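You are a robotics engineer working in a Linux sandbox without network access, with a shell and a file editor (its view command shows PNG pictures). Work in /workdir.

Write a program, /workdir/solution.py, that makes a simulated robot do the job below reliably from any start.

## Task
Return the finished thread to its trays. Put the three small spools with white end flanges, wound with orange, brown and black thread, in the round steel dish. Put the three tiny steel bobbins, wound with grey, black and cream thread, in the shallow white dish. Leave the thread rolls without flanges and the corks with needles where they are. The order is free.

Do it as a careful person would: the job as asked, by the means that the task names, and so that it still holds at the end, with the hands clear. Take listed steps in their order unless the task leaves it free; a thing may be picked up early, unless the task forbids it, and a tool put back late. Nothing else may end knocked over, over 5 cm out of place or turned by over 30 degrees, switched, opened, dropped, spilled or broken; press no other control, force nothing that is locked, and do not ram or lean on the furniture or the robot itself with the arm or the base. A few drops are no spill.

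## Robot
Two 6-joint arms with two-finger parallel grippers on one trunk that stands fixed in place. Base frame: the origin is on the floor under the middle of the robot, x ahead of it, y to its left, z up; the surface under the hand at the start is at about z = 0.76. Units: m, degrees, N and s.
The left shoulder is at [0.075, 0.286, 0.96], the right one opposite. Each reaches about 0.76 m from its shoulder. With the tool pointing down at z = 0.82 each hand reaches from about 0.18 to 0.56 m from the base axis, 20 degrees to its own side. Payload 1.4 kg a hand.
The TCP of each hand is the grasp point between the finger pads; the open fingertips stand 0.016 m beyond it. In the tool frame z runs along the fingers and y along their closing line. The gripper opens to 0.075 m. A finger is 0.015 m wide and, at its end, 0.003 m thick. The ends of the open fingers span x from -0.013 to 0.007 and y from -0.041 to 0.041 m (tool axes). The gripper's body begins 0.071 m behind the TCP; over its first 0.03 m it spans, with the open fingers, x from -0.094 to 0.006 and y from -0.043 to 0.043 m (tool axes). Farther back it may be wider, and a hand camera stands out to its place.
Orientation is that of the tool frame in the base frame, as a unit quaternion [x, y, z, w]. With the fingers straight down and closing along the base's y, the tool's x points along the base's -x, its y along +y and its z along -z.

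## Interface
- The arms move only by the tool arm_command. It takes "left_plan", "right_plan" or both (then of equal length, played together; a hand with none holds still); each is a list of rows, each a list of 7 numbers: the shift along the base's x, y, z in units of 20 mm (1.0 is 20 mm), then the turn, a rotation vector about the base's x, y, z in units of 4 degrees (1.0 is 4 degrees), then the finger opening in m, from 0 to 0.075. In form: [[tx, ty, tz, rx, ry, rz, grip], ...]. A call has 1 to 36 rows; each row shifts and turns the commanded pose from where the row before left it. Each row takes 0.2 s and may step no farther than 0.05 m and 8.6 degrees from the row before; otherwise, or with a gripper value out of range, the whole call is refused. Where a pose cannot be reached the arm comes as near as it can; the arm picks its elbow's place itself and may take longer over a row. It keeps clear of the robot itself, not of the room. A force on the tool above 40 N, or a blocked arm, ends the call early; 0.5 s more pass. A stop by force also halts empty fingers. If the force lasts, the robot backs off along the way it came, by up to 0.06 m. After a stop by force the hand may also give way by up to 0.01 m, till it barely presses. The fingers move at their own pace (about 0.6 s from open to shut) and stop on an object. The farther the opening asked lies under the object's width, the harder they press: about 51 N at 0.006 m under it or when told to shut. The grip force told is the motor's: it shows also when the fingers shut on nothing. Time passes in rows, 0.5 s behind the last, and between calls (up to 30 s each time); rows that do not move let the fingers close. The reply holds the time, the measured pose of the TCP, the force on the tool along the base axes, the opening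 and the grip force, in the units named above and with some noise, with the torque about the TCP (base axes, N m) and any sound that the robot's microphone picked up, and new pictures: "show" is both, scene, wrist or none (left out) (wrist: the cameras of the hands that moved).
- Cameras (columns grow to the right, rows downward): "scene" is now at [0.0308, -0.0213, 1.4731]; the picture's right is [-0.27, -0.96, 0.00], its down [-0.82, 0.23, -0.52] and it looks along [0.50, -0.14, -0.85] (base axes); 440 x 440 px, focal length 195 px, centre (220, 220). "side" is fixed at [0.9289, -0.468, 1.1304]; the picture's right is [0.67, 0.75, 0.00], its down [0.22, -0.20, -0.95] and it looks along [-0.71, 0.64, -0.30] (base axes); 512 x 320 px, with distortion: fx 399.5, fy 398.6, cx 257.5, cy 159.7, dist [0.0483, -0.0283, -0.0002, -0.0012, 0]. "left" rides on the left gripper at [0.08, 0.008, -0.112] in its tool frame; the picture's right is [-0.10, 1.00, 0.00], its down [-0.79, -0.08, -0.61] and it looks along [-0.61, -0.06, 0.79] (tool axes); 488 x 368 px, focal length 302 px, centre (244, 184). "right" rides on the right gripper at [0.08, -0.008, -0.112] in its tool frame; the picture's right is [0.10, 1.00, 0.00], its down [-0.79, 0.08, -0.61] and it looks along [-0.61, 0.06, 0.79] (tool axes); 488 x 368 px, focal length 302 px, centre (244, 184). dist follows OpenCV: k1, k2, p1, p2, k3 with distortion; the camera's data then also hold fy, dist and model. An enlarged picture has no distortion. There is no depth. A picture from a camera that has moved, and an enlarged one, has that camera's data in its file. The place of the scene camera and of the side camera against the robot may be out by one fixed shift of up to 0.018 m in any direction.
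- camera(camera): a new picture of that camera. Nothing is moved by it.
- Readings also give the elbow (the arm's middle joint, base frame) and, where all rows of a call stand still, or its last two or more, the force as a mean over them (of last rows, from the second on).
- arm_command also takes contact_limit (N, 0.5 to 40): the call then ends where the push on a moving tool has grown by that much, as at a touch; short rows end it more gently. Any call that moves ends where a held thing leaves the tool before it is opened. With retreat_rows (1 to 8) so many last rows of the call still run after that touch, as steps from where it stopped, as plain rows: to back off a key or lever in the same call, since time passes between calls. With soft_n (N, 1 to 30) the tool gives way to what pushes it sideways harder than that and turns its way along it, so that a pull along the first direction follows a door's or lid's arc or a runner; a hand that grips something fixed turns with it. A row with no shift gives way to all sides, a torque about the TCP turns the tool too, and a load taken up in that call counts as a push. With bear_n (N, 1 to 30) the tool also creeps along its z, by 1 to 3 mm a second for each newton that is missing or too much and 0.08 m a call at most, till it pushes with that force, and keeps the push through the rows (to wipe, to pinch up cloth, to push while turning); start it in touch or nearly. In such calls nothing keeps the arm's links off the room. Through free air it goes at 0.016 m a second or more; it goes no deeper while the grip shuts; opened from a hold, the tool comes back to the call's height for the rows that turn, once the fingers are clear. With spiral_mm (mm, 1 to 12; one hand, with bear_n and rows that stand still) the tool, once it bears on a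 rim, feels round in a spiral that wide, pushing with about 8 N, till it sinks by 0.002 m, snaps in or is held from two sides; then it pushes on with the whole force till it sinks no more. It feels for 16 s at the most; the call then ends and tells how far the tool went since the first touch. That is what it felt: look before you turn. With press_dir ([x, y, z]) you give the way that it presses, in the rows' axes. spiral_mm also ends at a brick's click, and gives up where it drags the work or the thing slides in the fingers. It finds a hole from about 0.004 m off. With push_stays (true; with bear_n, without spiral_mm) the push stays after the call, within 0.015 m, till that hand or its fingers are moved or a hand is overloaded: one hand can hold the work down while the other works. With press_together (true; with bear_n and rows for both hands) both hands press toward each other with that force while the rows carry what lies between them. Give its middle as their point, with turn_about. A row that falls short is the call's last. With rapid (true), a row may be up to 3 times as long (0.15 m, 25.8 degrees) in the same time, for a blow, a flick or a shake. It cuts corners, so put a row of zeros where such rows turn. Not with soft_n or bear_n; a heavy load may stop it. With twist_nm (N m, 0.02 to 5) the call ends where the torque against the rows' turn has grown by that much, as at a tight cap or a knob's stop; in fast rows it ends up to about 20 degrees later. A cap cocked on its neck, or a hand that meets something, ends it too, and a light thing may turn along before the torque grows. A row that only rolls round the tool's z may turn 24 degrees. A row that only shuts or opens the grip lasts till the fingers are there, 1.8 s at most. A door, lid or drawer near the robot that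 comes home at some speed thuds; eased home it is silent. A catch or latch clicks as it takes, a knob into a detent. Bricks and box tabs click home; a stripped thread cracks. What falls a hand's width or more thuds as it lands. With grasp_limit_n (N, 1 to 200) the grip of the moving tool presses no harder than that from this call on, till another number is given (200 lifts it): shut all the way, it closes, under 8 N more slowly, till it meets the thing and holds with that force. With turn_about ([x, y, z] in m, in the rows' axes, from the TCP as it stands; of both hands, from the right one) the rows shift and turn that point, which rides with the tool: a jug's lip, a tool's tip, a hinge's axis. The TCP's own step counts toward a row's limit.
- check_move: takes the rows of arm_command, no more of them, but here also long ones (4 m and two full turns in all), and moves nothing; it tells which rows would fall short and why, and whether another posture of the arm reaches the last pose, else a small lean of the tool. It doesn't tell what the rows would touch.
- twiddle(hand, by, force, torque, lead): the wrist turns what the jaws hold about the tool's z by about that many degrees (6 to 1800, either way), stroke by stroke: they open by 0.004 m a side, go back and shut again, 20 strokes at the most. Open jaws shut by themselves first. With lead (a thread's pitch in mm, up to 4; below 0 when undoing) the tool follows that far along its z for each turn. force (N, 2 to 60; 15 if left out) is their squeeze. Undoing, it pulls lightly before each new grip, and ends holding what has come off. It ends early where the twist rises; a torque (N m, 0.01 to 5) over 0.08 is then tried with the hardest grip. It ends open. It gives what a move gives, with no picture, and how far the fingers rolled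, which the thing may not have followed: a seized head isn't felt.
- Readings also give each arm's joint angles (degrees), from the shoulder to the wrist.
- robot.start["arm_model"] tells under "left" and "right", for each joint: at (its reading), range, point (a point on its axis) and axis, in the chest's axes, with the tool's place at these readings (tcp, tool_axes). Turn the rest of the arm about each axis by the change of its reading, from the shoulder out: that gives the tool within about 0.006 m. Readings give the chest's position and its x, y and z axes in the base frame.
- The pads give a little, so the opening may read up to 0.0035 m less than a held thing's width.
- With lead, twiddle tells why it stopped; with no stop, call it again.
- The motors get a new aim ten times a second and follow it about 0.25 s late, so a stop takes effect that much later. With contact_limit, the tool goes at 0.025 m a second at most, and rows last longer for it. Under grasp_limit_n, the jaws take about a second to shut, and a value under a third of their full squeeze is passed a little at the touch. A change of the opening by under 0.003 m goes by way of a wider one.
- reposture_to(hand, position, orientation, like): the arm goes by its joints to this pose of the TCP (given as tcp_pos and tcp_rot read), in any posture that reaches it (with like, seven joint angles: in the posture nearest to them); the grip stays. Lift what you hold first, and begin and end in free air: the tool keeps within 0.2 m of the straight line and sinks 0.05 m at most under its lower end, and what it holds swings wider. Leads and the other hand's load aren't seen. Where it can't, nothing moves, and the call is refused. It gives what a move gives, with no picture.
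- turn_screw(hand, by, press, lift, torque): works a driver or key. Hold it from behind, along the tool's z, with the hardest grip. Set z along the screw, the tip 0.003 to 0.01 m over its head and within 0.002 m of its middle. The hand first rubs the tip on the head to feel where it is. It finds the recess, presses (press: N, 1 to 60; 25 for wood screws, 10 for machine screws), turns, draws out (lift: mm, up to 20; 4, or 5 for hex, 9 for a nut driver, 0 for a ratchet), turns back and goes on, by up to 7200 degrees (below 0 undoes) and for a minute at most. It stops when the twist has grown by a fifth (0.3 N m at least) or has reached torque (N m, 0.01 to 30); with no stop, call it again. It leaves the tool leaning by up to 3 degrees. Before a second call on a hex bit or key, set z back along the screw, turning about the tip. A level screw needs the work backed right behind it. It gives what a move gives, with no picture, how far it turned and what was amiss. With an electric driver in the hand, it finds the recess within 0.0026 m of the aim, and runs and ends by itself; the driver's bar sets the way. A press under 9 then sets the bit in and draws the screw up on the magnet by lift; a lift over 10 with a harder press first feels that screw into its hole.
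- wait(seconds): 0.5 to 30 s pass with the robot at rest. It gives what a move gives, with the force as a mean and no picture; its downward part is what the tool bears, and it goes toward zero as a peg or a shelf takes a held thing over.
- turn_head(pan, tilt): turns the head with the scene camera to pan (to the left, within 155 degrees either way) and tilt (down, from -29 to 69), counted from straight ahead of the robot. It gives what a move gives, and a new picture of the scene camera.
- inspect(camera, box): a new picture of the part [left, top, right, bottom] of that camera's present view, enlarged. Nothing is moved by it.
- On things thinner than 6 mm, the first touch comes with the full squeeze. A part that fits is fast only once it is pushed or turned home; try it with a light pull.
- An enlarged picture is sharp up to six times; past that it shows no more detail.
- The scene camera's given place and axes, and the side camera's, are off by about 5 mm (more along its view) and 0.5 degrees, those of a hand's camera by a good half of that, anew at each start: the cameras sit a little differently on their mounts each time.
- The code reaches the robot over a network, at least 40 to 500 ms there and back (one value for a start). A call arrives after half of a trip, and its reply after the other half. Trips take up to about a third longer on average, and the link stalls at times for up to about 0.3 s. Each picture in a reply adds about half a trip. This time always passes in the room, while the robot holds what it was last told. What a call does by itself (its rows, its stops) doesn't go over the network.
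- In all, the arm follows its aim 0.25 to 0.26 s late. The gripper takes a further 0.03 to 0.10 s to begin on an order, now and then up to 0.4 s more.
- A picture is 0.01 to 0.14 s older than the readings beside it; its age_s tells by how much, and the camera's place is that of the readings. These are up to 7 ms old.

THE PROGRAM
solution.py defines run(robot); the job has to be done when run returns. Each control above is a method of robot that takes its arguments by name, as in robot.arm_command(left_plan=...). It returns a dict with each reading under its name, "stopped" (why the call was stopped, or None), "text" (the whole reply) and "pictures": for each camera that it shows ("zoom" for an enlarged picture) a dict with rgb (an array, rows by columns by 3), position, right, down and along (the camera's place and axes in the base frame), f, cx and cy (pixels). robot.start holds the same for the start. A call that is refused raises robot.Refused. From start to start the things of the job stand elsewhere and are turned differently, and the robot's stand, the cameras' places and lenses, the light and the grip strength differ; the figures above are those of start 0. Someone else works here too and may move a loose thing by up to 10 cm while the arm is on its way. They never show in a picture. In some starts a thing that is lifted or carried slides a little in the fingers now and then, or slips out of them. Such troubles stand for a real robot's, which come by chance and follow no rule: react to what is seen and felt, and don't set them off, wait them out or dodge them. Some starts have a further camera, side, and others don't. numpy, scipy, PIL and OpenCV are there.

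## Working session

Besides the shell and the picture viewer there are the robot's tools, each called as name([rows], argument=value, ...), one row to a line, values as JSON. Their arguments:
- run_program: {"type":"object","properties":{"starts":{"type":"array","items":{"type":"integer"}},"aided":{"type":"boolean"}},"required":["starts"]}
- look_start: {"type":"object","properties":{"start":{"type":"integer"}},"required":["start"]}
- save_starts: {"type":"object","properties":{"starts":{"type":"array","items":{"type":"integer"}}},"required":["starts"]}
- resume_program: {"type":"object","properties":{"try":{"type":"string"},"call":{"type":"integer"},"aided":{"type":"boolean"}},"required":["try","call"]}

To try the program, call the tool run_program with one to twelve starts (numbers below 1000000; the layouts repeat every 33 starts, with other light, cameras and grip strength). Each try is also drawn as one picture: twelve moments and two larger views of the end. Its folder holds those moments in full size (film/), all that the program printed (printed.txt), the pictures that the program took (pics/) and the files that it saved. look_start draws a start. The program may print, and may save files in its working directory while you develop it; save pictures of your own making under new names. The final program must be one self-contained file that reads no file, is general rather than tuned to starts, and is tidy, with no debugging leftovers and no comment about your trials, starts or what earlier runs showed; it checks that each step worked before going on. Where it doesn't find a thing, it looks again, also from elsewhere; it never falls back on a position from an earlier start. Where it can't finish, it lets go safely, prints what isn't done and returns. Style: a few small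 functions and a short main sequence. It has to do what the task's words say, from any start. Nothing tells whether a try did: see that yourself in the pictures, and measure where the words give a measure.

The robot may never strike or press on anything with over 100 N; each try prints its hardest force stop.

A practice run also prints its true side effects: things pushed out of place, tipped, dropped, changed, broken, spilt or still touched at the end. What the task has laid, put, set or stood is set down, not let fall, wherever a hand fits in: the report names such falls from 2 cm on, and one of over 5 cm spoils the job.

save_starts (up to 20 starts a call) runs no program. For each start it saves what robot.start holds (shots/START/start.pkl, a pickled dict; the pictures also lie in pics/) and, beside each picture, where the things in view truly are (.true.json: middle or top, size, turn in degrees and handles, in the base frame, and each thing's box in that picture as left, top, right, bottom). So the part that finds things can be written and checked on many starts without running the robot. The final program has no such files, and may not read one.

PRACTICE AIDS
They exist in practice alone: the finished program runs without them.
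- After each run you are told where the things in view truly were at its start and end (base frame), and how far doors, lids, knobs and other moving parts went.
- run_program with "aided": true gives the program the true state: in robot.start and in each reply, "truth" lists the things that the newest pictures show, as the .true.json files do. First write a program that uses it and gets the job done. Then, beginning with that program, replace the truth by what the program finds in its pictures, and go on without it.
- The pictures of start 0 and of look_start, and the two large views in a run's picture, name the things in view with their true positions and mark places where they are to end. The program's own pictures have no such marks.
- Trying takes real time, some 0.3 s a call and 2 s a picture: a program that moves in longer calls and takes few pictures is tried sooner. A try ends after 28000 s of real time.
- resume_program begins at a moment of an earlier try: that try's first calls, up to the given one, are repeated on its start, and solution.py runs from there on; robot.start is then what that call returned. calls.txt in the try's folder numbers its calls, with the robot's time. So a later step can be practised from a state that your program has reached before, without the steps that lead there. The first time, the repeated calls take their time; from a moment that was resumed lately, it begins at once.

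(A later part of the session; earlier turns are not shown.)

```bash
cd /workdir && cat core.py
```

```text
"""Put the flanged spools in the steel dish and the bobbins in the white dish.

Each round the head looks at the table from two sides, which gives a height map and the things on it.
One reel is then carried over; the hand finds its true place by matching its camera against that map.
"""
from contextlib import suppress
from dataclasses import dataclass, replace
from functools import cached_property

import cv2
import numpy as np
from scipy import ndimage
from scipy.optimize import least_squares
from scipy.spatial.transform import Rotation

TABLE = 0.76
UP = np.array([0.0, 0.0, 1.0])

COUNT = 3                     # reels of each kind; a reel is a spool or a bobbin
ROUNDS = 22                   # most rounds of looking and carrying
TRIES = 5                     # most grasps at one reel
DETOUR = 6                    # planning cost of leaving a reel on the table for the other hand
LIKELY, CERTAIN = 6.7, 9.5    # scores of a reel's match in the head's pictures
FAMILIAR = 0.27               # least agreement of a hand's picture with the map
OUTLOOKS = ((40, 58), (-40, 58), (55, 66), (-55, 66))  # pan and tilt of the head

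PIXEL = 0.0008
VOXEL = 0.002
MAP_CORNER = np.array([0.75, 0.38])
MAP_SHAPE = (740, 950)
FULL, NEAR, FAR = (0, 360), (-90, 90), (70, 290)  # parts of a ring, in degrees from the side of the eye

DOWN = np.diag([-1.0, 1.0, -1.0])         # the tool's axes with the fingers straight down
CLOSING = np.array([0.0, 1.0, 0.0])       # in tool axes
WRIST = np.array([-0.044, 0, -0.1664])    # in tool axes
WIGGLE = np.array([(-0.0017, 0.0022, -0.0065), (0, 1, 0.3)])  # shift and turn: outward, aside, up
SWINGS = (0, 0, 1.1, -1.1, 0.85, -0.7, 0.55, -0.4, 0)

# A finger in tool axes, y counted from its pad: its edge as the hand's camera sees it,
# and its cross sections as (z, x of its back, thickness).
FINGER_EDGE = np.array([(6, 15.5, -31.4), (6, 7.6, -12.9), (6, 2.3, 15.1),
                        (4.9, 0.4, 16), (-7.5, 0.4, 16), (-36.1, 0.4, -24.3)]) / 1000
FINGER_SECTIONS = np.array([(-62, -94, 22), (-47, -94, 22), (-32, -48, 16), (-13, -28, 8), (16, -7.5, 3)]) / 1000


class Trouble(Exception):
    """A step did not work."""


# ---------------------------------------------------------------- geometry

def frame(rotation=np.eye(3), position=(0, 0, 0)):
    pose = np.eye(4)
    pose[:3, :3], pose[:3, 3] = rotation, position
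    return pose


def twist(values):
    """The frame for a rotation vector followed by a shift."""
    return frame(Rotation.from_rotvec(values[:3]).as_matrix(), values[3:])


def norm(vector):
    return np.linalg.norm(vector, axis=-1)


def dot(a, b):
    return np.sum(a * b, axis=-1)


def unit(vector):
    return vector / (norm(vector)[..., None] + 1e-12)


def segments(line):
    """The points of a line as pairs of segment ends."""
    return np.repeat(line, 2, axis=0)[1:-1]


def arc(radius, height, span, count):
    turn = np.radians(np.linspace(*span, count))
    return np.c_[radius * np.cos(turn), radius * np.sin(turn), np.full(count, height)]


def best_of(score, spread, tries=300, rounds=8):
    """The values, within about spread of zero, that score best. score takes many rows of values at once."""
    rng = np.random.default_rng(0)
    elite = np.zeros((1, len(spread)))
    for step in np.geomspace(1, 0.04, rounds):
        values = np.r_[elite, rng.choice(elite, tries) + step * rng.normal(0, spread, (tries, len(spread)))]
        scores = score(values)
        elite = values[np.argsort(-scores)[:tries // 25]]
    return elite[0], scores.max()


def attitude(pose):
    """The tool's axes for a pose (x, y, z, yaw, lean, pitch); with all angles zero the fingers point down."""
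    return Rotation.from_euler("ZXY", pose[..., 3:]).as_matrix() @ DOWN


def carried(pose, points):
    """Where points given in tool axes are at a pose."""
    return pose[..., None, :3] + points @ np.swapaxes(attitude(pose), -1, -2)


def raised(pose, height):
    return pose + np.multiply.outer(height, np.eye(6)[2])


def backed(pose, distance):
    """The pose drawn upward along the finger pads."""
    upward = -attitude(pose * [1, 1, 1, 1, 1, 0])[..., 2]
    return pose + distance * upward @ np.eye(3, 6)


# ---------------------------------------------------------------- the things

@dataclass(frozen=True)
class Kind:
    """A round thing.

    rings are its edges as (radius, place along the axis, arc in sight); a hand's picture is shrunk by its scales
    to find them. A reel has the radius of its thread, a dish the (radius, height) of its floor.
    faint is the least score of a match in the head's pictures, likeness the least in a hand's.
    """
    name: str
    radius: float
    length: float
    rings: tuple = ()
    scales: tuple = (1, 2, 4)
    thread: float = 0.0
    floor: tuple = ()
    faint: float = 0.25
    likeness: float = 0.26

    @cached_property
    def strokes(self):
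        lines = [arc(radius, place, span, 3 + int(np.ptp(span) * radius ** 0.5 * 0.9))
                 for radius, place, span in self.rings]
        for y in (-self.thread, self.thread) if self.thread else ():
            ends = [0, y, -0.4 * self.length], [0, y, 0.3 * self.length]
            lines.append(np.linspace(*ends, 2 + int(self.length / 0.004)))
        return np.concatenate([segments(line) for line in lines])


SPOOL = Kind("spool", 0.017, 0.0495, scales=(2, 3), thread=0.0158, faint=7.2, rings=(
    (0.0163, 0.0247, FULL), (0.0035, 0.0247, FULL),
    (0.0166, 0.0195, NEAR), (0.015, -0.020, NEAR), (0.0167, -0.0241, NEAR)))
BOBBIN = Kind("bobbin", 0.0104, 0.011, scales=(1,), thread=0.009, faint=5.3, rings=(
    (0.0103, 0.0053, FULL), (0.0027, 0.0053, FULL), (0.0104, -0.005, NEAR)))
STEEL_DISH = Kind("steel dish", 0.075, 0.042, floor=(0.062, 0.014), rings=((0.0752, 0.020, FULL),))
WHITE_DISH = Kind("white dish", 0.055, 0.024, floor=(0.030, 0.0085), likeness=0.36, rings=(
    (0.0545, 0.0115, FULL), (0.0305, -0.005, FAR)))
BARE_TABLE = Kind("table", 0.04, 0, floor=(0.04, 0))
HOME = {SPOOL: STEEL_DISH, BOBBIN: WHITE_DISH}


@dataclass(eq=False)
class Thing:
    kind: Kind
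    centre: np.ndarray
    axis: np.ndarray
    score: float = 0.0

    def outline(self, eye):
        """Segments along the edges that show from eye."""
        sight = eye - self.centre
        axis = self.axis * np.copysign(1, dot(self.axis, sight))[..., None]
        aside = unit(np.cross(axis, sight))
        return self.centre[..., None, :] + self.kind.strokes @ np.stack([np.cross(aside, axis), aside, axis], axis=-2)

    def extent(self, direction):
        """How far the thing reaches from its centre in a direction."""
        along = np.abs(dot(self.axis, direction)).clip(0, 1)
        return along * self.kind.length / 2 + np.sqrt(1 - along ** 2) * self.kind.radius

    def covers(self, points, margin):
        along = (points - self.centre) @ self.axis
        across = norm(points - self.centre - along[..., None] * self.axis)
        return (np.abs(along) < self.kind.length / 2 + margin) & (across < self.kind.radius + margin)

    def surface(self, step):
        """Points all over a reel, or over the inside of a dish."""
        radius, half = self.kind.radius, self.kind.length / 2
        profile = [(0, -half), (radius, -half), (radius, half), (0, half)]
        if self.kind.floor:
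            floor = np.array(self.kind.floor) - [0, half]
            profile = [floor, (radius - 0.002, half), (radius, half)]
        rings = []
        for r, z in subdivided(np.array(profile), step):
            turn = np.linspace(0, 2 * np.pi, int(2 * np.pi * r / step) + 1, endpoint=False)
            rings.append(np.c_[np.full(len(turn), z), r * np.cos(turn), r * np.sin(turn)])
        return self.centre + np.concatenate(rings) @ [self.axis, *np.linalg.svd([self.axis])[2][1:]]


def subdivided(line, step):
    parts = [np.linspace(a, b, int(norm(b - a) / step) + 1, endpoint=False) for a, b in zip(line, line[1:])]
    return np.concatenate(parts + [line[-1:]])


# ---------------------------------------------------------------- pictures

def blur(image, sigma):
    return cv2.GaussianBlur(image, (0, 0), sigma)


def sample(image, pixels):
    grid = np.float32(pixels - 0.5).reshape(-1, pixels.shape[-2], 2)
    return cv2.remap(image, grid, None, cv2.INTER_CUBIC).reshape(pixels.shape[:-1] + image.shape[2:])


def texture(rgb):
    """Fine detail at even contrast, whatever the exposure."""
    grey = np.log(rgb.mean(axis=2, dtype=np.float32) + 20)
    detail = blur(grey, 0.8) - blur(grey, 3)
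    return detail / np.sqrt(blur(detail ** 2, 3) + 0.015 ** 2)


def hatching(rgb):
    """How strongly thin lines show round each pixel."""
    grey = cv2.cvtColor(rgb, cv2.COLOR_RGB2GRAY)
    return np.sqrt(blur(np.log((grey + 20.0) / (cv2.medianBlur(grey, 9) + 20.0)) ** 2, 3))


@dataclass
class View:
    rgb: np.ndarray
    pose: np.ndarray
    f: float
    centre: np.ndarray
    clear: np.ndarray = None

    @staticmethod
    def of(picture):
        axes = np.column_stack([picture["right"], picture["down"], picture["along"]])
        centre = np.array([picture["cx"], picture["cy"]])
        return View(picture["rgb"], frame(axes, picture["position"]), picture["f"], centre)

    @property
    def eye(self):
        return self.pose[:3, 3]

    @cached_property
    def edges(self):
        """Sharp edges by their doubled angle, so that it does not matter which side is the lighter."""
        image = blur(np.log(np.float32(self.rgb) + 40), 0.6)
        gx, gy = cv2.Scharr(image, -1, 1, 0) / 32, cv2.Scharr(image, -1, 0, 1) / 32
        power = (gx ** 2 + gy ** 2).mean(axis=2)
        field = np.dstack([(gy ** 2 - gx ** 2).mean(axis=2), (-2 * gx * gy).mean(axis=2)])
        field /= (power + blur(power, 2) + 0.015 ** 2)[..., None] / 2
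        return field - blur(field, 5)

    def moved(self, change):
        return replace(self, pose=change @ self.pose)

    def shrunk(self, factor):
        rgb, clear = (cv2.resize(image, None, fx=1 / factor, fy=1 / factor, interpolation=cv2.INTER_AREA)
                      for image in (self.rgb, self.clear))
        return View(rgb, self.pose, self.f / factor, self.centre / factor, clear)

    def project(self, points):
        local = (points - self.eye) @ self.pose[:3, :3]
        return local[..., :2] / np.maximum(local[..., 2:], 0.005) * self.f + self.centre

    def at_height(self, pixels, z):
        rays = (pixels - self.centre) / self.f @ self.pose[:3, :2].T + self.pose[:3, 2]
        return self.eye + rays * ((z - self.eye[2]) / rays[..., 2])[..., None]

    def uncovered(self, bodies, margin):
        """Which pixels are more than margin away from the silhouettes of these sets of points."""
        mask = np.ones(self.rgb.shape[:2], np.float32)
        for points in bodies:
            cv2.fillConvexPoly(mask, cv2.convexHull(np.int32(self.project(points))), 0)
        return cv2.erode(mask, np.ones((2 * margin + 1,) * 2))

    def drawn(self, strokes):
        """Where segments lie in the picture, and their doubled directions weighted by length."""
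        ends = self.project(strokes)
        first, last = ends[..., 0::2, :], ends[..., 1::2, :]
        dx, dy = np.moveaxis(last - first, -1, 0)
        length = np.sqrt(dx * dx + dy * dy) + 1e-9
        weight = 1 / (length * length.sum(axis=-1, keepdims=True))
        return (first + last) / 2, np.stack([(dx * dx - dy * dy) * weight, 2 * dx * dy * weight], axis=-1)

    def evidence(self, strokes):
        """The edges under the segments, and the segments' directions weighted by how much of them is in clear sight."""
        pixels, directions = self.drawn(strokes)
        if self.clear is not None:
            directions *= sample(self.clear, pixels)[..., None]
            directions /= np.sqrt(norm(directions).sum(axis=-1) + 0.001)[..., None, None]
        return sample(self.edges, pixels), directions

    def agreement(self, strokes):
        return np.multiply(*self.evidence(strokes)).sum(axis=(-1, -2))

    def support(self, thing):
        """How well a thing's outline agrees in the direction where it agrees least."""
        edges, directions = self.evidence(thing.outline(self.eye))
        weights = np.c_[directions, -directions].clip(0)
        return np.min(dot(edges, unit(directions)) @ weights / (weights.sum(axis=0) + 0.001))


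def top_view(tiles):
    """Join pictures taken from one place into one that looks straight down on the table."""
    eye = tiles[0].eye
    top = View(None, frame([[0, -1, 0], [-1, 0, 0], [0, 0, -1]], eye),
               (eye[2] - TABLE) / PIXEL, (MAP_CORNER - eye[:2])[::-1] / PIXEL)
    corners = np.float32([[200, 200], [700, 200], [700, 600], [200, 600]])
    total = np.zeros(MAP_SHAPE + (4,), np.float32)
    for tile in tiles:
        seen = np.float32(tile.project(top.at_height(corners, TABLE)))
        warp = cv2.getPerspectiveTransform(seen - 0.5, corners - 0.5)
        fade = np.sqrt(np.outer(*map(np.hanning, tile.rgb.shape[:2])))[..., None]
        weighted = np.float32(np.dstack([tile.rgb * fade, fade]))
        total += cv2.warpPerspective(weighted, warp, MAP_SHAPE[::-1], flags=cv2.INTER_CUBIC)
    top.rgb = np.uint8(np.clip(total[..., :3] / np.maximum(total[..., 3:], 0.001), 0, 255))
    return top


def height_map(tops):
    """Height over the table for each pixel of the first view, and how well the views agree there."""
    first, second = (texture(top.rgb) for top in tops)
    levels = np.arange(-0.016, 0.090, 0.002)
    baseline = (tops[0].eye - tops[1].eye)[1::-1] / PIXEL
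    heights, best, total = np.zeros((3,) + MAP_SHAPE, np.float32)
    for level in levels:
        shift = baseline * level / (tops[0].eye[2] - TABLE - level)
        other = cv2.warpAffine(second, np.c_[np.eye(2), shift], MAP_SHAPE[::-1], flags=cv2.INTER_LANCZOS4)
        match = blur(first * other, 2.5) / (blur(first ** 2 + other ** 2, 2.5) / 2 + 0.1)
        match = (2 * match + blur(match, 8)) / 3
        heights[match > best] = level
        best, total = np.maximum(best, match), total + match
    heights, trust = cv2.medianBlur(heights, 5), np.minimum(best, best - total / len(levels) + 0.2)
    if np.mean(trust > 0.5) < 0.1:
        raise Trouble("the head's two views do not match")
    return heights - float(np.percentile(heights[trust > 0.5], range(3, 13)).mean()), trust


# ---------------------------------------------------------------- finding things

def resting(kind, xy):
    """The ways in which a thing can rest on the table at xy."""
    turns = np.radians(np.arange(0, 180, 7.5)) if kind.thread else []
    lying = [Thing(kind, np.r_[xy, TABLE + kind.radius], np.array([np.cos(t), np.sin(t), 0])) for t in turns]
    return lying + [Thing(kind, np.r_[xy, TABLE + kind.length / 2], UP)]


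def stencil(thing, view, pad):
    pixels, directions = view.drawn(thing.outline(view.eye))
    cols, rows = np.rint(pixels - view.project(thing.centre) + pad).astype(int).T
    image = np.zeros((2 * pad + 1, 2 * pad + 1, 2), np.float32)
< truncated lines 353-794 >
... any: the first in order of the least tried ones.
    A match needs the more proof, the fuller its set is by the deliveries and by what is seen in the dish."""
    def tries(reel):
        return len(attempts(reel, history))

    def proof(reel):
        return reel.score - 0.5 * tries(reel)

    reels = []
    for kind in HOME:
        for rank, reel in enumerate(sorted(scene.strays(kind), key=proof, reverse=True)):
            doubts = sum(rank + count >= COUNT for count in (scene.delivered[kind], scene.count(kind)))
            if proof(reel) > (0, LIKELY, CERTAIN)[doubts] and tries(reel) < (TRIES if reel.score > LIKELY else 1):
                reels.append(reel)
    reels.sort(key=lambda reel: (reel.score < LIKELY, tries(reel), order(reel)))
    return reels[0] if reels else None


# ---------------------------------------------------------------- moving

class Hand:
    """An arm and its gripper. Poses are true ones: the readings, corrected by what the hand's camera saw."""

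    def __init__(self, robot, side):
        self.robot, self.side, self.reading = robot, side, robot.start
        self.shoulder = np.r_[robot.start["arm_model"][side]["point"][0][:2], 0] + robot.start["chest position"]
        self.offset, self.skew = self.usual = np.zeros(3), Rotation.identity()
        self.opening, self.load, self.sticky, self.anchored = self.width, None, False, False
        self.mount = self.find_mount(View.of(robot.start["pictures"][side]))

    @property
    def width(self):
        return min(self.reading[f"{self.side}_gripper_width"], 0.075)

    @property
    def tool(self):
        rotation = self.skew * Rotation.from_quat(self.reading[f"{self.side}_tcp_rot"])
        return frame(rotation.as_matrix(), self.offset + self.reading[f"{self.side}_tcp_pos"])

    @property
    def pose(self):
        return np.r_[self.tool[:3, 3], Rotation.from_matrix(self.tool[:3, :3] @ DOWN).as_euler("ZXY")]

    def find_mount(self, view):
        """Where the camera sits on the tool, from where it sees the fingers."""
        view = view.moved(np.linalg.inv(self.tool))
        edge = segments(subdivided(FINGER_EDGE + [0, self.width / 2, 0], 0.002))
        edges, axes = np.r_[edge, edge * [1, -1, 1]], view.pose[:3, :3].T
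        shift, _ = best_of(lambda x: view.agreement(edges - x[:, None] @ axes), [0.004, 0.004, 0.009], 4000, 12)
        return view.pose @ frame(position=shift)

    def stretch(self, pose):
        """How much farther elbow and wrist let the arm stretch at a pose, the wrist's roll and the arm's direction."""
        tool = self.skew.inv().as_matrix() @ attitude(pose)
        wrist = pose[..., :3] - self.offset + tool @ WRIST - self.shoulder
        outward = unit(wrist * [1, 1, 0])
        aside = np.cross(UP, outward)
        hinge = unit(np.cross(aside, tool[..., 2]))
        link = np.cross(hinge, aside)
        arm = wrist - 0.074 * link - 0.02 * outward
        bend = np.arcsin(unit(arm)[..., 2]) - np.arcsin(dot(link, outward))
        slack = 0.516 * np.cos(np.maximum(bend - 0.14, 0.2)) - norm(arm)
        return slack, np.arccos(dot(hinge, tool[..., 0]).clip(-1, 1)), outward

    def strain(self, pose):
        """The cost of a pose that takes the arm to its limits or its camera too low."""
        slack, roll, _ = self.stretch(pose)
        camera_height = attitude(pose)[..., 2, :] @ self.mount[:3, 3]
        return (beyond(0.035, slack, 0.025) + beyond(0.01, slack, 0.003) + beyond(roll, 1.83, 0.05)
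                + beyond(np.abs(pose[..., 3]), 2.6, 0.05) + beyond(0.062, camera_height, 0.014))

    def reachable(self, path):
        """The path, drawn in where it would overstretch the arm; further in the midst of a turn."""
        slack, _, outward = self.stretch(path)
        turning = np.abs(path[:, 3] - path[[0, -1], 3:4]).min(axis=0).clip(0, 1)
        return path + np.minimum(slack - 0.025 * turning, 0)[:, None] * outward @ np.eye(3, 6)

    def command(self, rows, **options):
        plan = {f"{self.side}_plan": [[*map(float, row), float(self.opening)] for row in rows]}
        self.reading = self.robot.arm_command(**plan, grasp_limit_n=8, **options)
        if self.load and self.width < 0.003:
            self.load, self.sticky = None, False
            raise Trouble("the fingers are empty")
        if self.reading["stopped"]:
            raise Trouble(f"the {self.side} arm was stopped: {self.reading['stopped']}")

    def grip(self, opening):
        self.opening = min(opening, 0.075)
        self.command(np.zeros((3, 6)))

    def let_go(self):
        """Open, draw back and feel that the fingers are empty. A load that clung before is wiped off on the table."""
        load, self.load = self.load, None
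        self.grip(self.width + 0.0045)
        if self.sticky:
            self.wipe()
        self.ease_up()
        self.grip(self.width + 0.0045)
        self.move(raised(backed(self.pose, 0.045), 0.011), step=0.008)
        self.grip(0)
        self.sticky = self.width > 0.005
        if self.sticky:
            self.load = load
            raise Trouble(f"the {load.kind.name} clings to a finger")

    def ease_up(self):
        """Pull upward till the joints' friction gives, so that the hand does not dip as it draws back."""
        height = self.pose[2]
        for _ in range(7):
            if self.pose[2] < height + 0.0015:
                self.command([(0, 0, 0.15, 0, 0, 0)])

    def wipe(self):
        pressed, stroke = raised(self.pose, -0.012), 0.024 * unit(self.tool[:2, 1]) @ np.eye(2, 6)
        self.opening = min(self.width + 0.03, 0.075)
        self.move(pressed, pressed + stroke, pressed - stroke, raised(pressed, 0.012), step=0.008)

    def move(self, *goals, step=0.03):
        """Go through the goals, and end with a fading wiggle that frees the joints from their friction."""
        scale = np.repeat([1, 0.3], 3)
        path = subdivided(np.array([self.pose, *goals]) * scale, step) / scale
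        path[1:] = self.reachable(path)[1:]
        tools = self.skew.inv() * Rotation.from_matrix(attitude(path))
        steps = np.c_[np.diff(path[:, :3], axis=0), (tools[1:] * tools[:-1].inv()).as_rotvec(degrees=True)]
        outward = self.stretch(path[-1])[2]
        wiggle = np.outer(np.diff(SWINGS), WIGGLE @ [outward, np.cross(UP, outward), UP])
        rows = np.r_[steps, wiggle] / np.repeat([0.02, 4], 3)
        for first in range(0, len(rows), 36):
            self.command(rows[first:first + 36])

    def shift(self, goal, tolerance=0.002, tries=2):
        """Go slowly to the goal without turning; tells what is still missing."""
        for _ in range(tries):
            if norm((goal - self.pose)[:3]) > tolerance:
                self.move(np.r_[goal[:3], self.pose[3:]], step=0.008)
        return (goal - self.pose)[:3]

    def lower(self, goal):
        """Go down to the goal in short steps; back up at once if something holds the hand."""
        start = self.pose
        for point in (*subdivided(np.array([start, np.r_[goal[:3], start[3:]]]), 0.019)[1:], goal):
            missing = self.shift(point, tries=1)
            if norm(missing) > 0.008:
                self.shift(start - np.pad(missing, (0, 3)), tries=1)
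                raise Trouble("something is in the fingers' way")

    def travel(self, room, goal):
        """Draw back as high as needed to clear what is on the way, then go over the goal."""
        body = np.concatenate([gripper(max(self.width, self.opening)), *self.held()])
        path = np.linspace(backed(self.pose, max(goal[2] - self.pose[2], 0)), goal, 25)
        path[:, 2] = max(goal[2], self.pose[2])
        while room.clearance(carried(self.reachable(path), body)).min() < 0.025 and path[0, 2] < TABLE + 0.14:
            path = raised(path, 0.005)
        self.shift(path[0], 0.008)
        self.move(path[-1])
        if norm((self.pose - path[-1])[:3]) > 0.04:
            raise Trouble(f"the {self.side} arm does not get there")

    def held(self):
        return [self.load.surface(0.005)] if self.load else []

    def park(self):
        """Go up and aside, out of the head's view, and keep only the correction that the map gave."""
        (self.offset, self.skew), self.anchored = self.usual, False
        rest = np.array([0.33, np.copysign(0.37, self.shoulder[1]), TABLE + 0.13, 0, 0, 0])
        if self.pose[2] < TABLE + 0.075:
            self.shift(backed(self.pose, 0.03), tries=1)
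        if norm((self.pose - rest)[:3]) > 0.04:
            self.move(np.r_[self.pose[:2], max(self.pose[2], rest[2]), self.pose[3:]], rest)
        if norm((self.pose - rest)[:3]) > 0.04:
            position = raised(rest, 0.02)[:3].tolist()
            self.reading = self.robot.reposture_to(hand=self.side, position=position, orientation=[0, 1, 0, 0])

    def correct(self, tool):
        """Take this for the tool's true frame, unless the readings cannot be that far out."""
        offset = self.offset + (tool - self.tool)[:3, 3]
        skew = Rotation.from_matrix(tool[:3, :3] @ self.tool[:3, :3].T) * self.skew
        if norm(offset) > 0.036 or skew.magnitude() > np.radians(12):
            raise Trouble("the hand's camera does not know this place")
        self.offset, self.skew = offset, skew

    def look(self):
        """A new picture, with the camera's place in tool axes."""
        self.command(np.zeros((1, 6)), show="wrist")
        view = replace(View.of(self.reading["pictures"][self.side]), pose=self.mount)
        return replace(view, clear=view.uncovered([*gripper_parts(self.width)[:3], *self.held()], 7))

    def locate(self, scene, view):
        """Correct the hand's pose by where a view lies in the map, if it is clearly found there."""
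        located = scene.located(view.moved(self.tool))
        if scene.likeness(located) > FAMILIAR:
            with suppress(Trouble):
                self.correct(located.pose @ np.linalg.inv(self.mount))
                self.anchored, self.usual = True, (self.offset, self.skew)

    def align(self, thing, view):
        """Make sure that the thing is where the head saw it, and correct the hand's pose by its outline."""
        freedom, least = (0.007, 0.006, 0.05), thing.kind.likeness
        if thing.kind in HOME:
            freedom = (0.003, 0.0005, 0) if self.anchored else (0.006, 0.003, 0)
            least += 0.2 * (thing.score < LIKELY)
        views = [view.shrunk(scale).moved(self.tool) for scale in thing.kind.scales]
        seen = fitted(thing, views, *freedom, 1600, carried(self.pose, WRIST)[0])
        if seen.score < least:
            raise Trouble(f"the {thing.kind.name} is not where it was")
        change = twist([*np.cross(seen.axis, thing.axis), *thing.centre]) @ frame(position=-seen.centre)
        self.correct(change @ self.tool)

    def aim_at(self, scene, thing):
        view = self.look()
        if thing.kind not in HOME.values():
            self.locate(scene, view)
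        if thing.kind != BARE_TABLE:
            self.align(thing, view)


# ---------------------------------------------------------------- the job

def pick_up(hand, scene, room, grasp):
    reel, near = grasp.thing, backed(grasp.pose, 0.03)
    hand.opening = grasp.opening
    hand.travel(room, raised(near, 0.04))
    for height in (0.04, 0.01):
        hand.move(raised(near, height))
        hand.aim_at(scene, reel)
    hand.shift(backed(grasp.pose, 2 * reel.extent(UP) + 0.002), 0.0015)
    hand.aim_at(scene, reel)
    hand.shift(backed(grasp.pose, 2 * reel.extent(UP) + 0.001), 0.002)
    hand.lower(grasp.pose)
    hand.load = in_hand(reel, hand.pose)
    hand.grip(0)
    sizes = np.array([2 * reel.kind.radius, reel.kind.length, 2 * hand.load.extent(CLOSING)])
    if np.abs(sizes - hand.width).min() > 0.005:
        hand.let_go()
        raise Trouble(f"the fingers did not close on the {reel.kind.name}")


def put_down(hand, scene, room, release):
    hand.travel(room, raised(release.pose, 0.045))
    for height in (0.045, 0.03):
        hand.move(raised(release.pose, height), step=0.015)
        hand.aim_at(scene, release.thing)
    for height in (0.025, 0):
        hand.shift(raised(release.pose, height), tries=1)
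    hand.shift(np.r_[hand.pose[:2], release.pose[2:]], 0.008, tries=1)
    if norm((hand.pose - release.pose)[:3]) > 0.016:
        raise Trouble(f"the {hand.load.kind.name} does not get down")
    hand.let_go()


def look_around(head, hands, history):
    """Survey the table; from further outlooks while a reel is missing and none is clearly seen to fetch."""
    def promise(scene):
        reel = choose_reel(scene, history)
        return reel.score if reel else not scene.shortfall()

    for hand in hands:
        hand.park()
    delivered = {kind: sum(plan.thing.kind == dish for plan in history) for kind, dish in HOME.items()}
    scenes, all_delivered = [], min(delivered.values()) >= COUNT
    for outlook in OUTLOOKS:
        with suppress(Trouble):
            scenes.append(scene := head.survey(*outlook, delivered))
            if any(hand.load for hand in hands) or promise(scene) > LIKELY or all_delivered and not scene.shortfall():
                return scene
    if not scenes:
        raise Trouble("the dishes are not in sight")
    return max(scenes, key=promise)


def carry_one(hands, scene, history):
    """Put down the reel that a hand still holds, or else fetch the next one. Tells whether there was one."""
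    hand, origin = max(hands, key=lambda hand: bool(hand.load)), None
    reel = None if hand.load else choose_reel(scene, history)
    room = scene.room(reel)
    if reel:
        grasp = choose_grasp(hands, scene, room, reel, history)
        hand, origin = grasp.hand, reel.centre
        history.append(grasp)
        pick_up(hand, scene, room, grasp)
    if not hand.load:
        return False
    release = choose_release(hand, scene, room, hand.load, origin)
    put_down(hand, scene, room, release)
    history.append(release)
    return True


def stand_clear(hand, scene):
    """Leave what the hand still holds on the bare table, and take the hand away."""
    with suppress(Trouble, hand.robot.Refused):
        if hand.load:
            room = scene.room()
            put_down(hand, scene, room, plan_release(hand, scene, room, hand.load, room.bare_spot()))
    with suppress(Trouble, hand.robot.Refused):
        hand.park()


def run(robot):
    head, hands = Head(robot), [Hand(robot, side) for side in ("left", "right")]
    scene, history = None, []
    for _ in range(ROUNDS):
        try:
            scene = look_around(head, hands, history)
            if not carry_one(hands, scene, history):
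                break
        except (Trouble, robot.Refused) as trouble:
            print(f"Looking again: {trouble}")
    for hand in hands:
        stand_clear(hand, scene)
    shortfall = scene.shortfall() if scene else "the dishes were not found"
    print(f"Not seen to be done: {shortfall}" if shortfall else "Done: all spools and bobbins are in their dishes")
```

```bash
cd /workdir && ls runs | tail -40; cat harness.py; cat t86.py; cat ed.py
```

```text
044_start724934
044_start733793
044_start753486
044_start785485
044_start961631
045_start149337
045_start167556
045_start210369
045_start362572
045_start453055
045_start50354
045_start671005
045_start703007
045_start863368
045_start968570
046_start863368
047_start863368
048_start863368
049_start863368
050_start863368
051_start124422
051_start208851
051_start213366
051_start260062
051_start273284
051_start316075
051_start352423
051_start453055
051_start864110
051_start889480
052_start157293
052_start257141
052_start2611
052_start316075
052_start453055
052_start541335
052_start601115
052_start681969
052_start714881
052_start920343


# ================================================================ DEV HARNESS
import pickle as _pk, time as _time, traceback as _tb
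np.set_printoptions(precision=1, suppress=True, linewidth=200)
_run = run
_STATE = dict(n=0, t=0, out=None)
def _say(*a):
    print('[%d %.0fs]' % (_STATE['n'], _STATE['t']), *a, file=_STATE['out'], flush=True)
def _p(pose): return np.r_[pose[:2] * 1e3, (pose[2] - TABLE) * 1e3, np.degrees(pose[3:])]
class _Rec:
    def __init__(s, robot):
        s.r, s.start, s.Refused, s.f = robot, robot.start, robot.Refused, open('log.pkl', 'wb')
        s.dump('start', {}, robot.start)
    def dump(s, name, kw, r):
        if isinstance(r, dict):
            r = dict(r); r['pictures'] = {k: {a: b for a, b in v.items() if a != 'rgb'} for k, v in r.get('pictures', {}).items()}
            _STATE['t'] = r.get('time_s', _STATE['t'])
        _pk.dump((name, kw, r), s.f); s.f.flush()
    def __getattr__(s, name):
        def call(**kw):
            _STATE['n'] += 1
            try: r = getattr(s.r, name)(**kw)
            except s.r.Refused as e:
                s.dump(name, kw, str(e)); _say('REFUSED', e); raise
            s.dump(name, kw, r)
            if r.get('stopped') or 'sound' in r['text'] or 'short' in r['text']: _say('NOTE', r.get('stopped'), [l for l in r['text'].split('\n') if 'sound' in l or 'short' in l])
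            return r
        return call
def _wrap(owner, name, after):
    f = owner[name] if isinstance(owner, dict) else getattr(owner, name)
    def g(*a, **k):
        r = f(*a, **k); after(r, *a, **k); return r
    owner.__setitem__(name, g) if isinstance(owner, dict) else setattr(owner, name, g)
def _th(t): return '%s%s%s %.2f' % (t.kind.name[:2], _p(np.r_[t.centre]), 'U' if abs(t.axis[2]) > .9 else '%d/%d' % (np.degrees(np.arctan2(t.axis[1], t.axis[0])) % 180, np.degrees(np.arcsin(t.axis[2]))), t.score)
_wrap(Head, 'survey', lambda r, *a: _say('SCENE', a[1:3], ' | '.join(_th(t) for t in [*r.dishes.values(), *r.reels])))
_wrap(globals(), 'choose_grasp', lambda r, *a: _say('GRASP', r.hand.side, _p(r.pose), 'open %.0f cost %.1f' % (r.opening * 1e3, r.cost)))
_wrap(globals(), 'plan_release', lambda r, h, *a: h.load and _say('RELEASE', r.thing.kind.name, _p(r.pose), 'cost %.1f' % r.cost))
_wrap(Hand, 'locate', lambda r, h, *a: _say('  look', '%.2f' % a[0].likeness(a[1].moved(h.tool)), 'off', h.offset * 1e3, 'skew', h.skew.as_rotvec(degrees=True), 'at', _p(h.pose)))
_wrap(Hand, 'shift', lambda r, h, g, *a, **k: _say('  shift z%.0f' % ((g[2] - TABLE) * 1e3), (_p(h.pose) - _p(g))[:3], 'F', h.reading[h.side + '_force']))
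_wrap(Hand, 'grip', lambda r, h, o: _say('  grip %.1f -> %.1f' % (o * 1e3, h.width * 1e3), _p(h.pose)))
_wrap(globals(), 'fitted', lambda r, t, v, *a, **k: v[0].clear is not None and _say('  fit', t.kind.name, (r.centre - t.centre) * 1e3, '%.2f %.2f' % (r.score, v[0].support(r))))
_wrap(Trouble, '__init__', lambda r, s, *a: 'know this' in a[0] or _say('TROUBLE', *a))
def _plain(t): return t and (t.kind.name, t.centre, t.axis, t.score)
def _keep(*a): _pk.dump(a, _STATE['keep']); _STATE['keep'].flush()
_wrap(Head, 'survey', lambda r, *a: _keep('scene', _STATE['n'], [(cv2.imencode('.png', t.rgb)[1], t.pose, t.f, t.centre) for t in r.tops], [_plain(t) for t in [*r.dishes.values(), *r.reels]]))
_aim = Hand.aim_at
def _aim_at(h, scene, thing, *a, **k):
    _keep('aim', _STATE['n'] + 1, h.side, h.mount, h.offset, h.skew.as_rotvec(), _plain(h.load), _plain(thing))
    return _aim(h, scene, thing, *a, **k)
Hand.aim_at = _aim_at
def run(robot):
    _STATE['keep'] = open('keep.pkl', 'wb')
    _STATE['out'] = open('dev.txt', 'w')
    try: _run(_Rec(robot))
    except Exception: print(_tb.format_exc())
from kp import *
ims=[];first={}
ks=[k for k in keeps('runs/'+sys.argv[1]) if k[0]=='scene']
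for i,k in enumerate(ks):
    tops=tops_of(k);f=first.setdefault(tuple(np.round(tops[0].eye,3)),tops[0])
    if i<len(ks)-4: continue
    sc=Scene(tops,f,{SPOOL:3,BOBBIN:3})
    for kind in HOME: print(k[1],kind.name,[(np.round(r.centre[:2]*1e3).tolist(),round(float(r.score),1)) for r in sc.matches[kind][:6]])
    t=tops[0];c=t.project(sc.dishes[BOBBIN].centre).astype(int)
    im=draw(t,[r for r in sc.matches[BOBBIN] if sc.at_home(r)][:3],sc=3)
    ims.append(im[3*c[1]-220:3*c[1]+220,3*c[0]-220:3*c[0]+220])
mont(ims,'v/a.png',4,1)
def edit(*pairs,f='core.py'):
    s=open(f).read()
    for a,b in zip(pairs[::2],pairs[1::2]):
        assert s.count(a)==1,(s.count(a),a)
        s=s.replace(a,b)
    open(f,'w').write(s)
def between(a,b,new,f='core.py'):
    s=open(f).read();assert s.count(a)==1,(s.count(a),a);i=s.index(a);j=s.index(b,i+1) if b else len(s)
    open(f,'w').write(s[:i]+new+s[j:])
```

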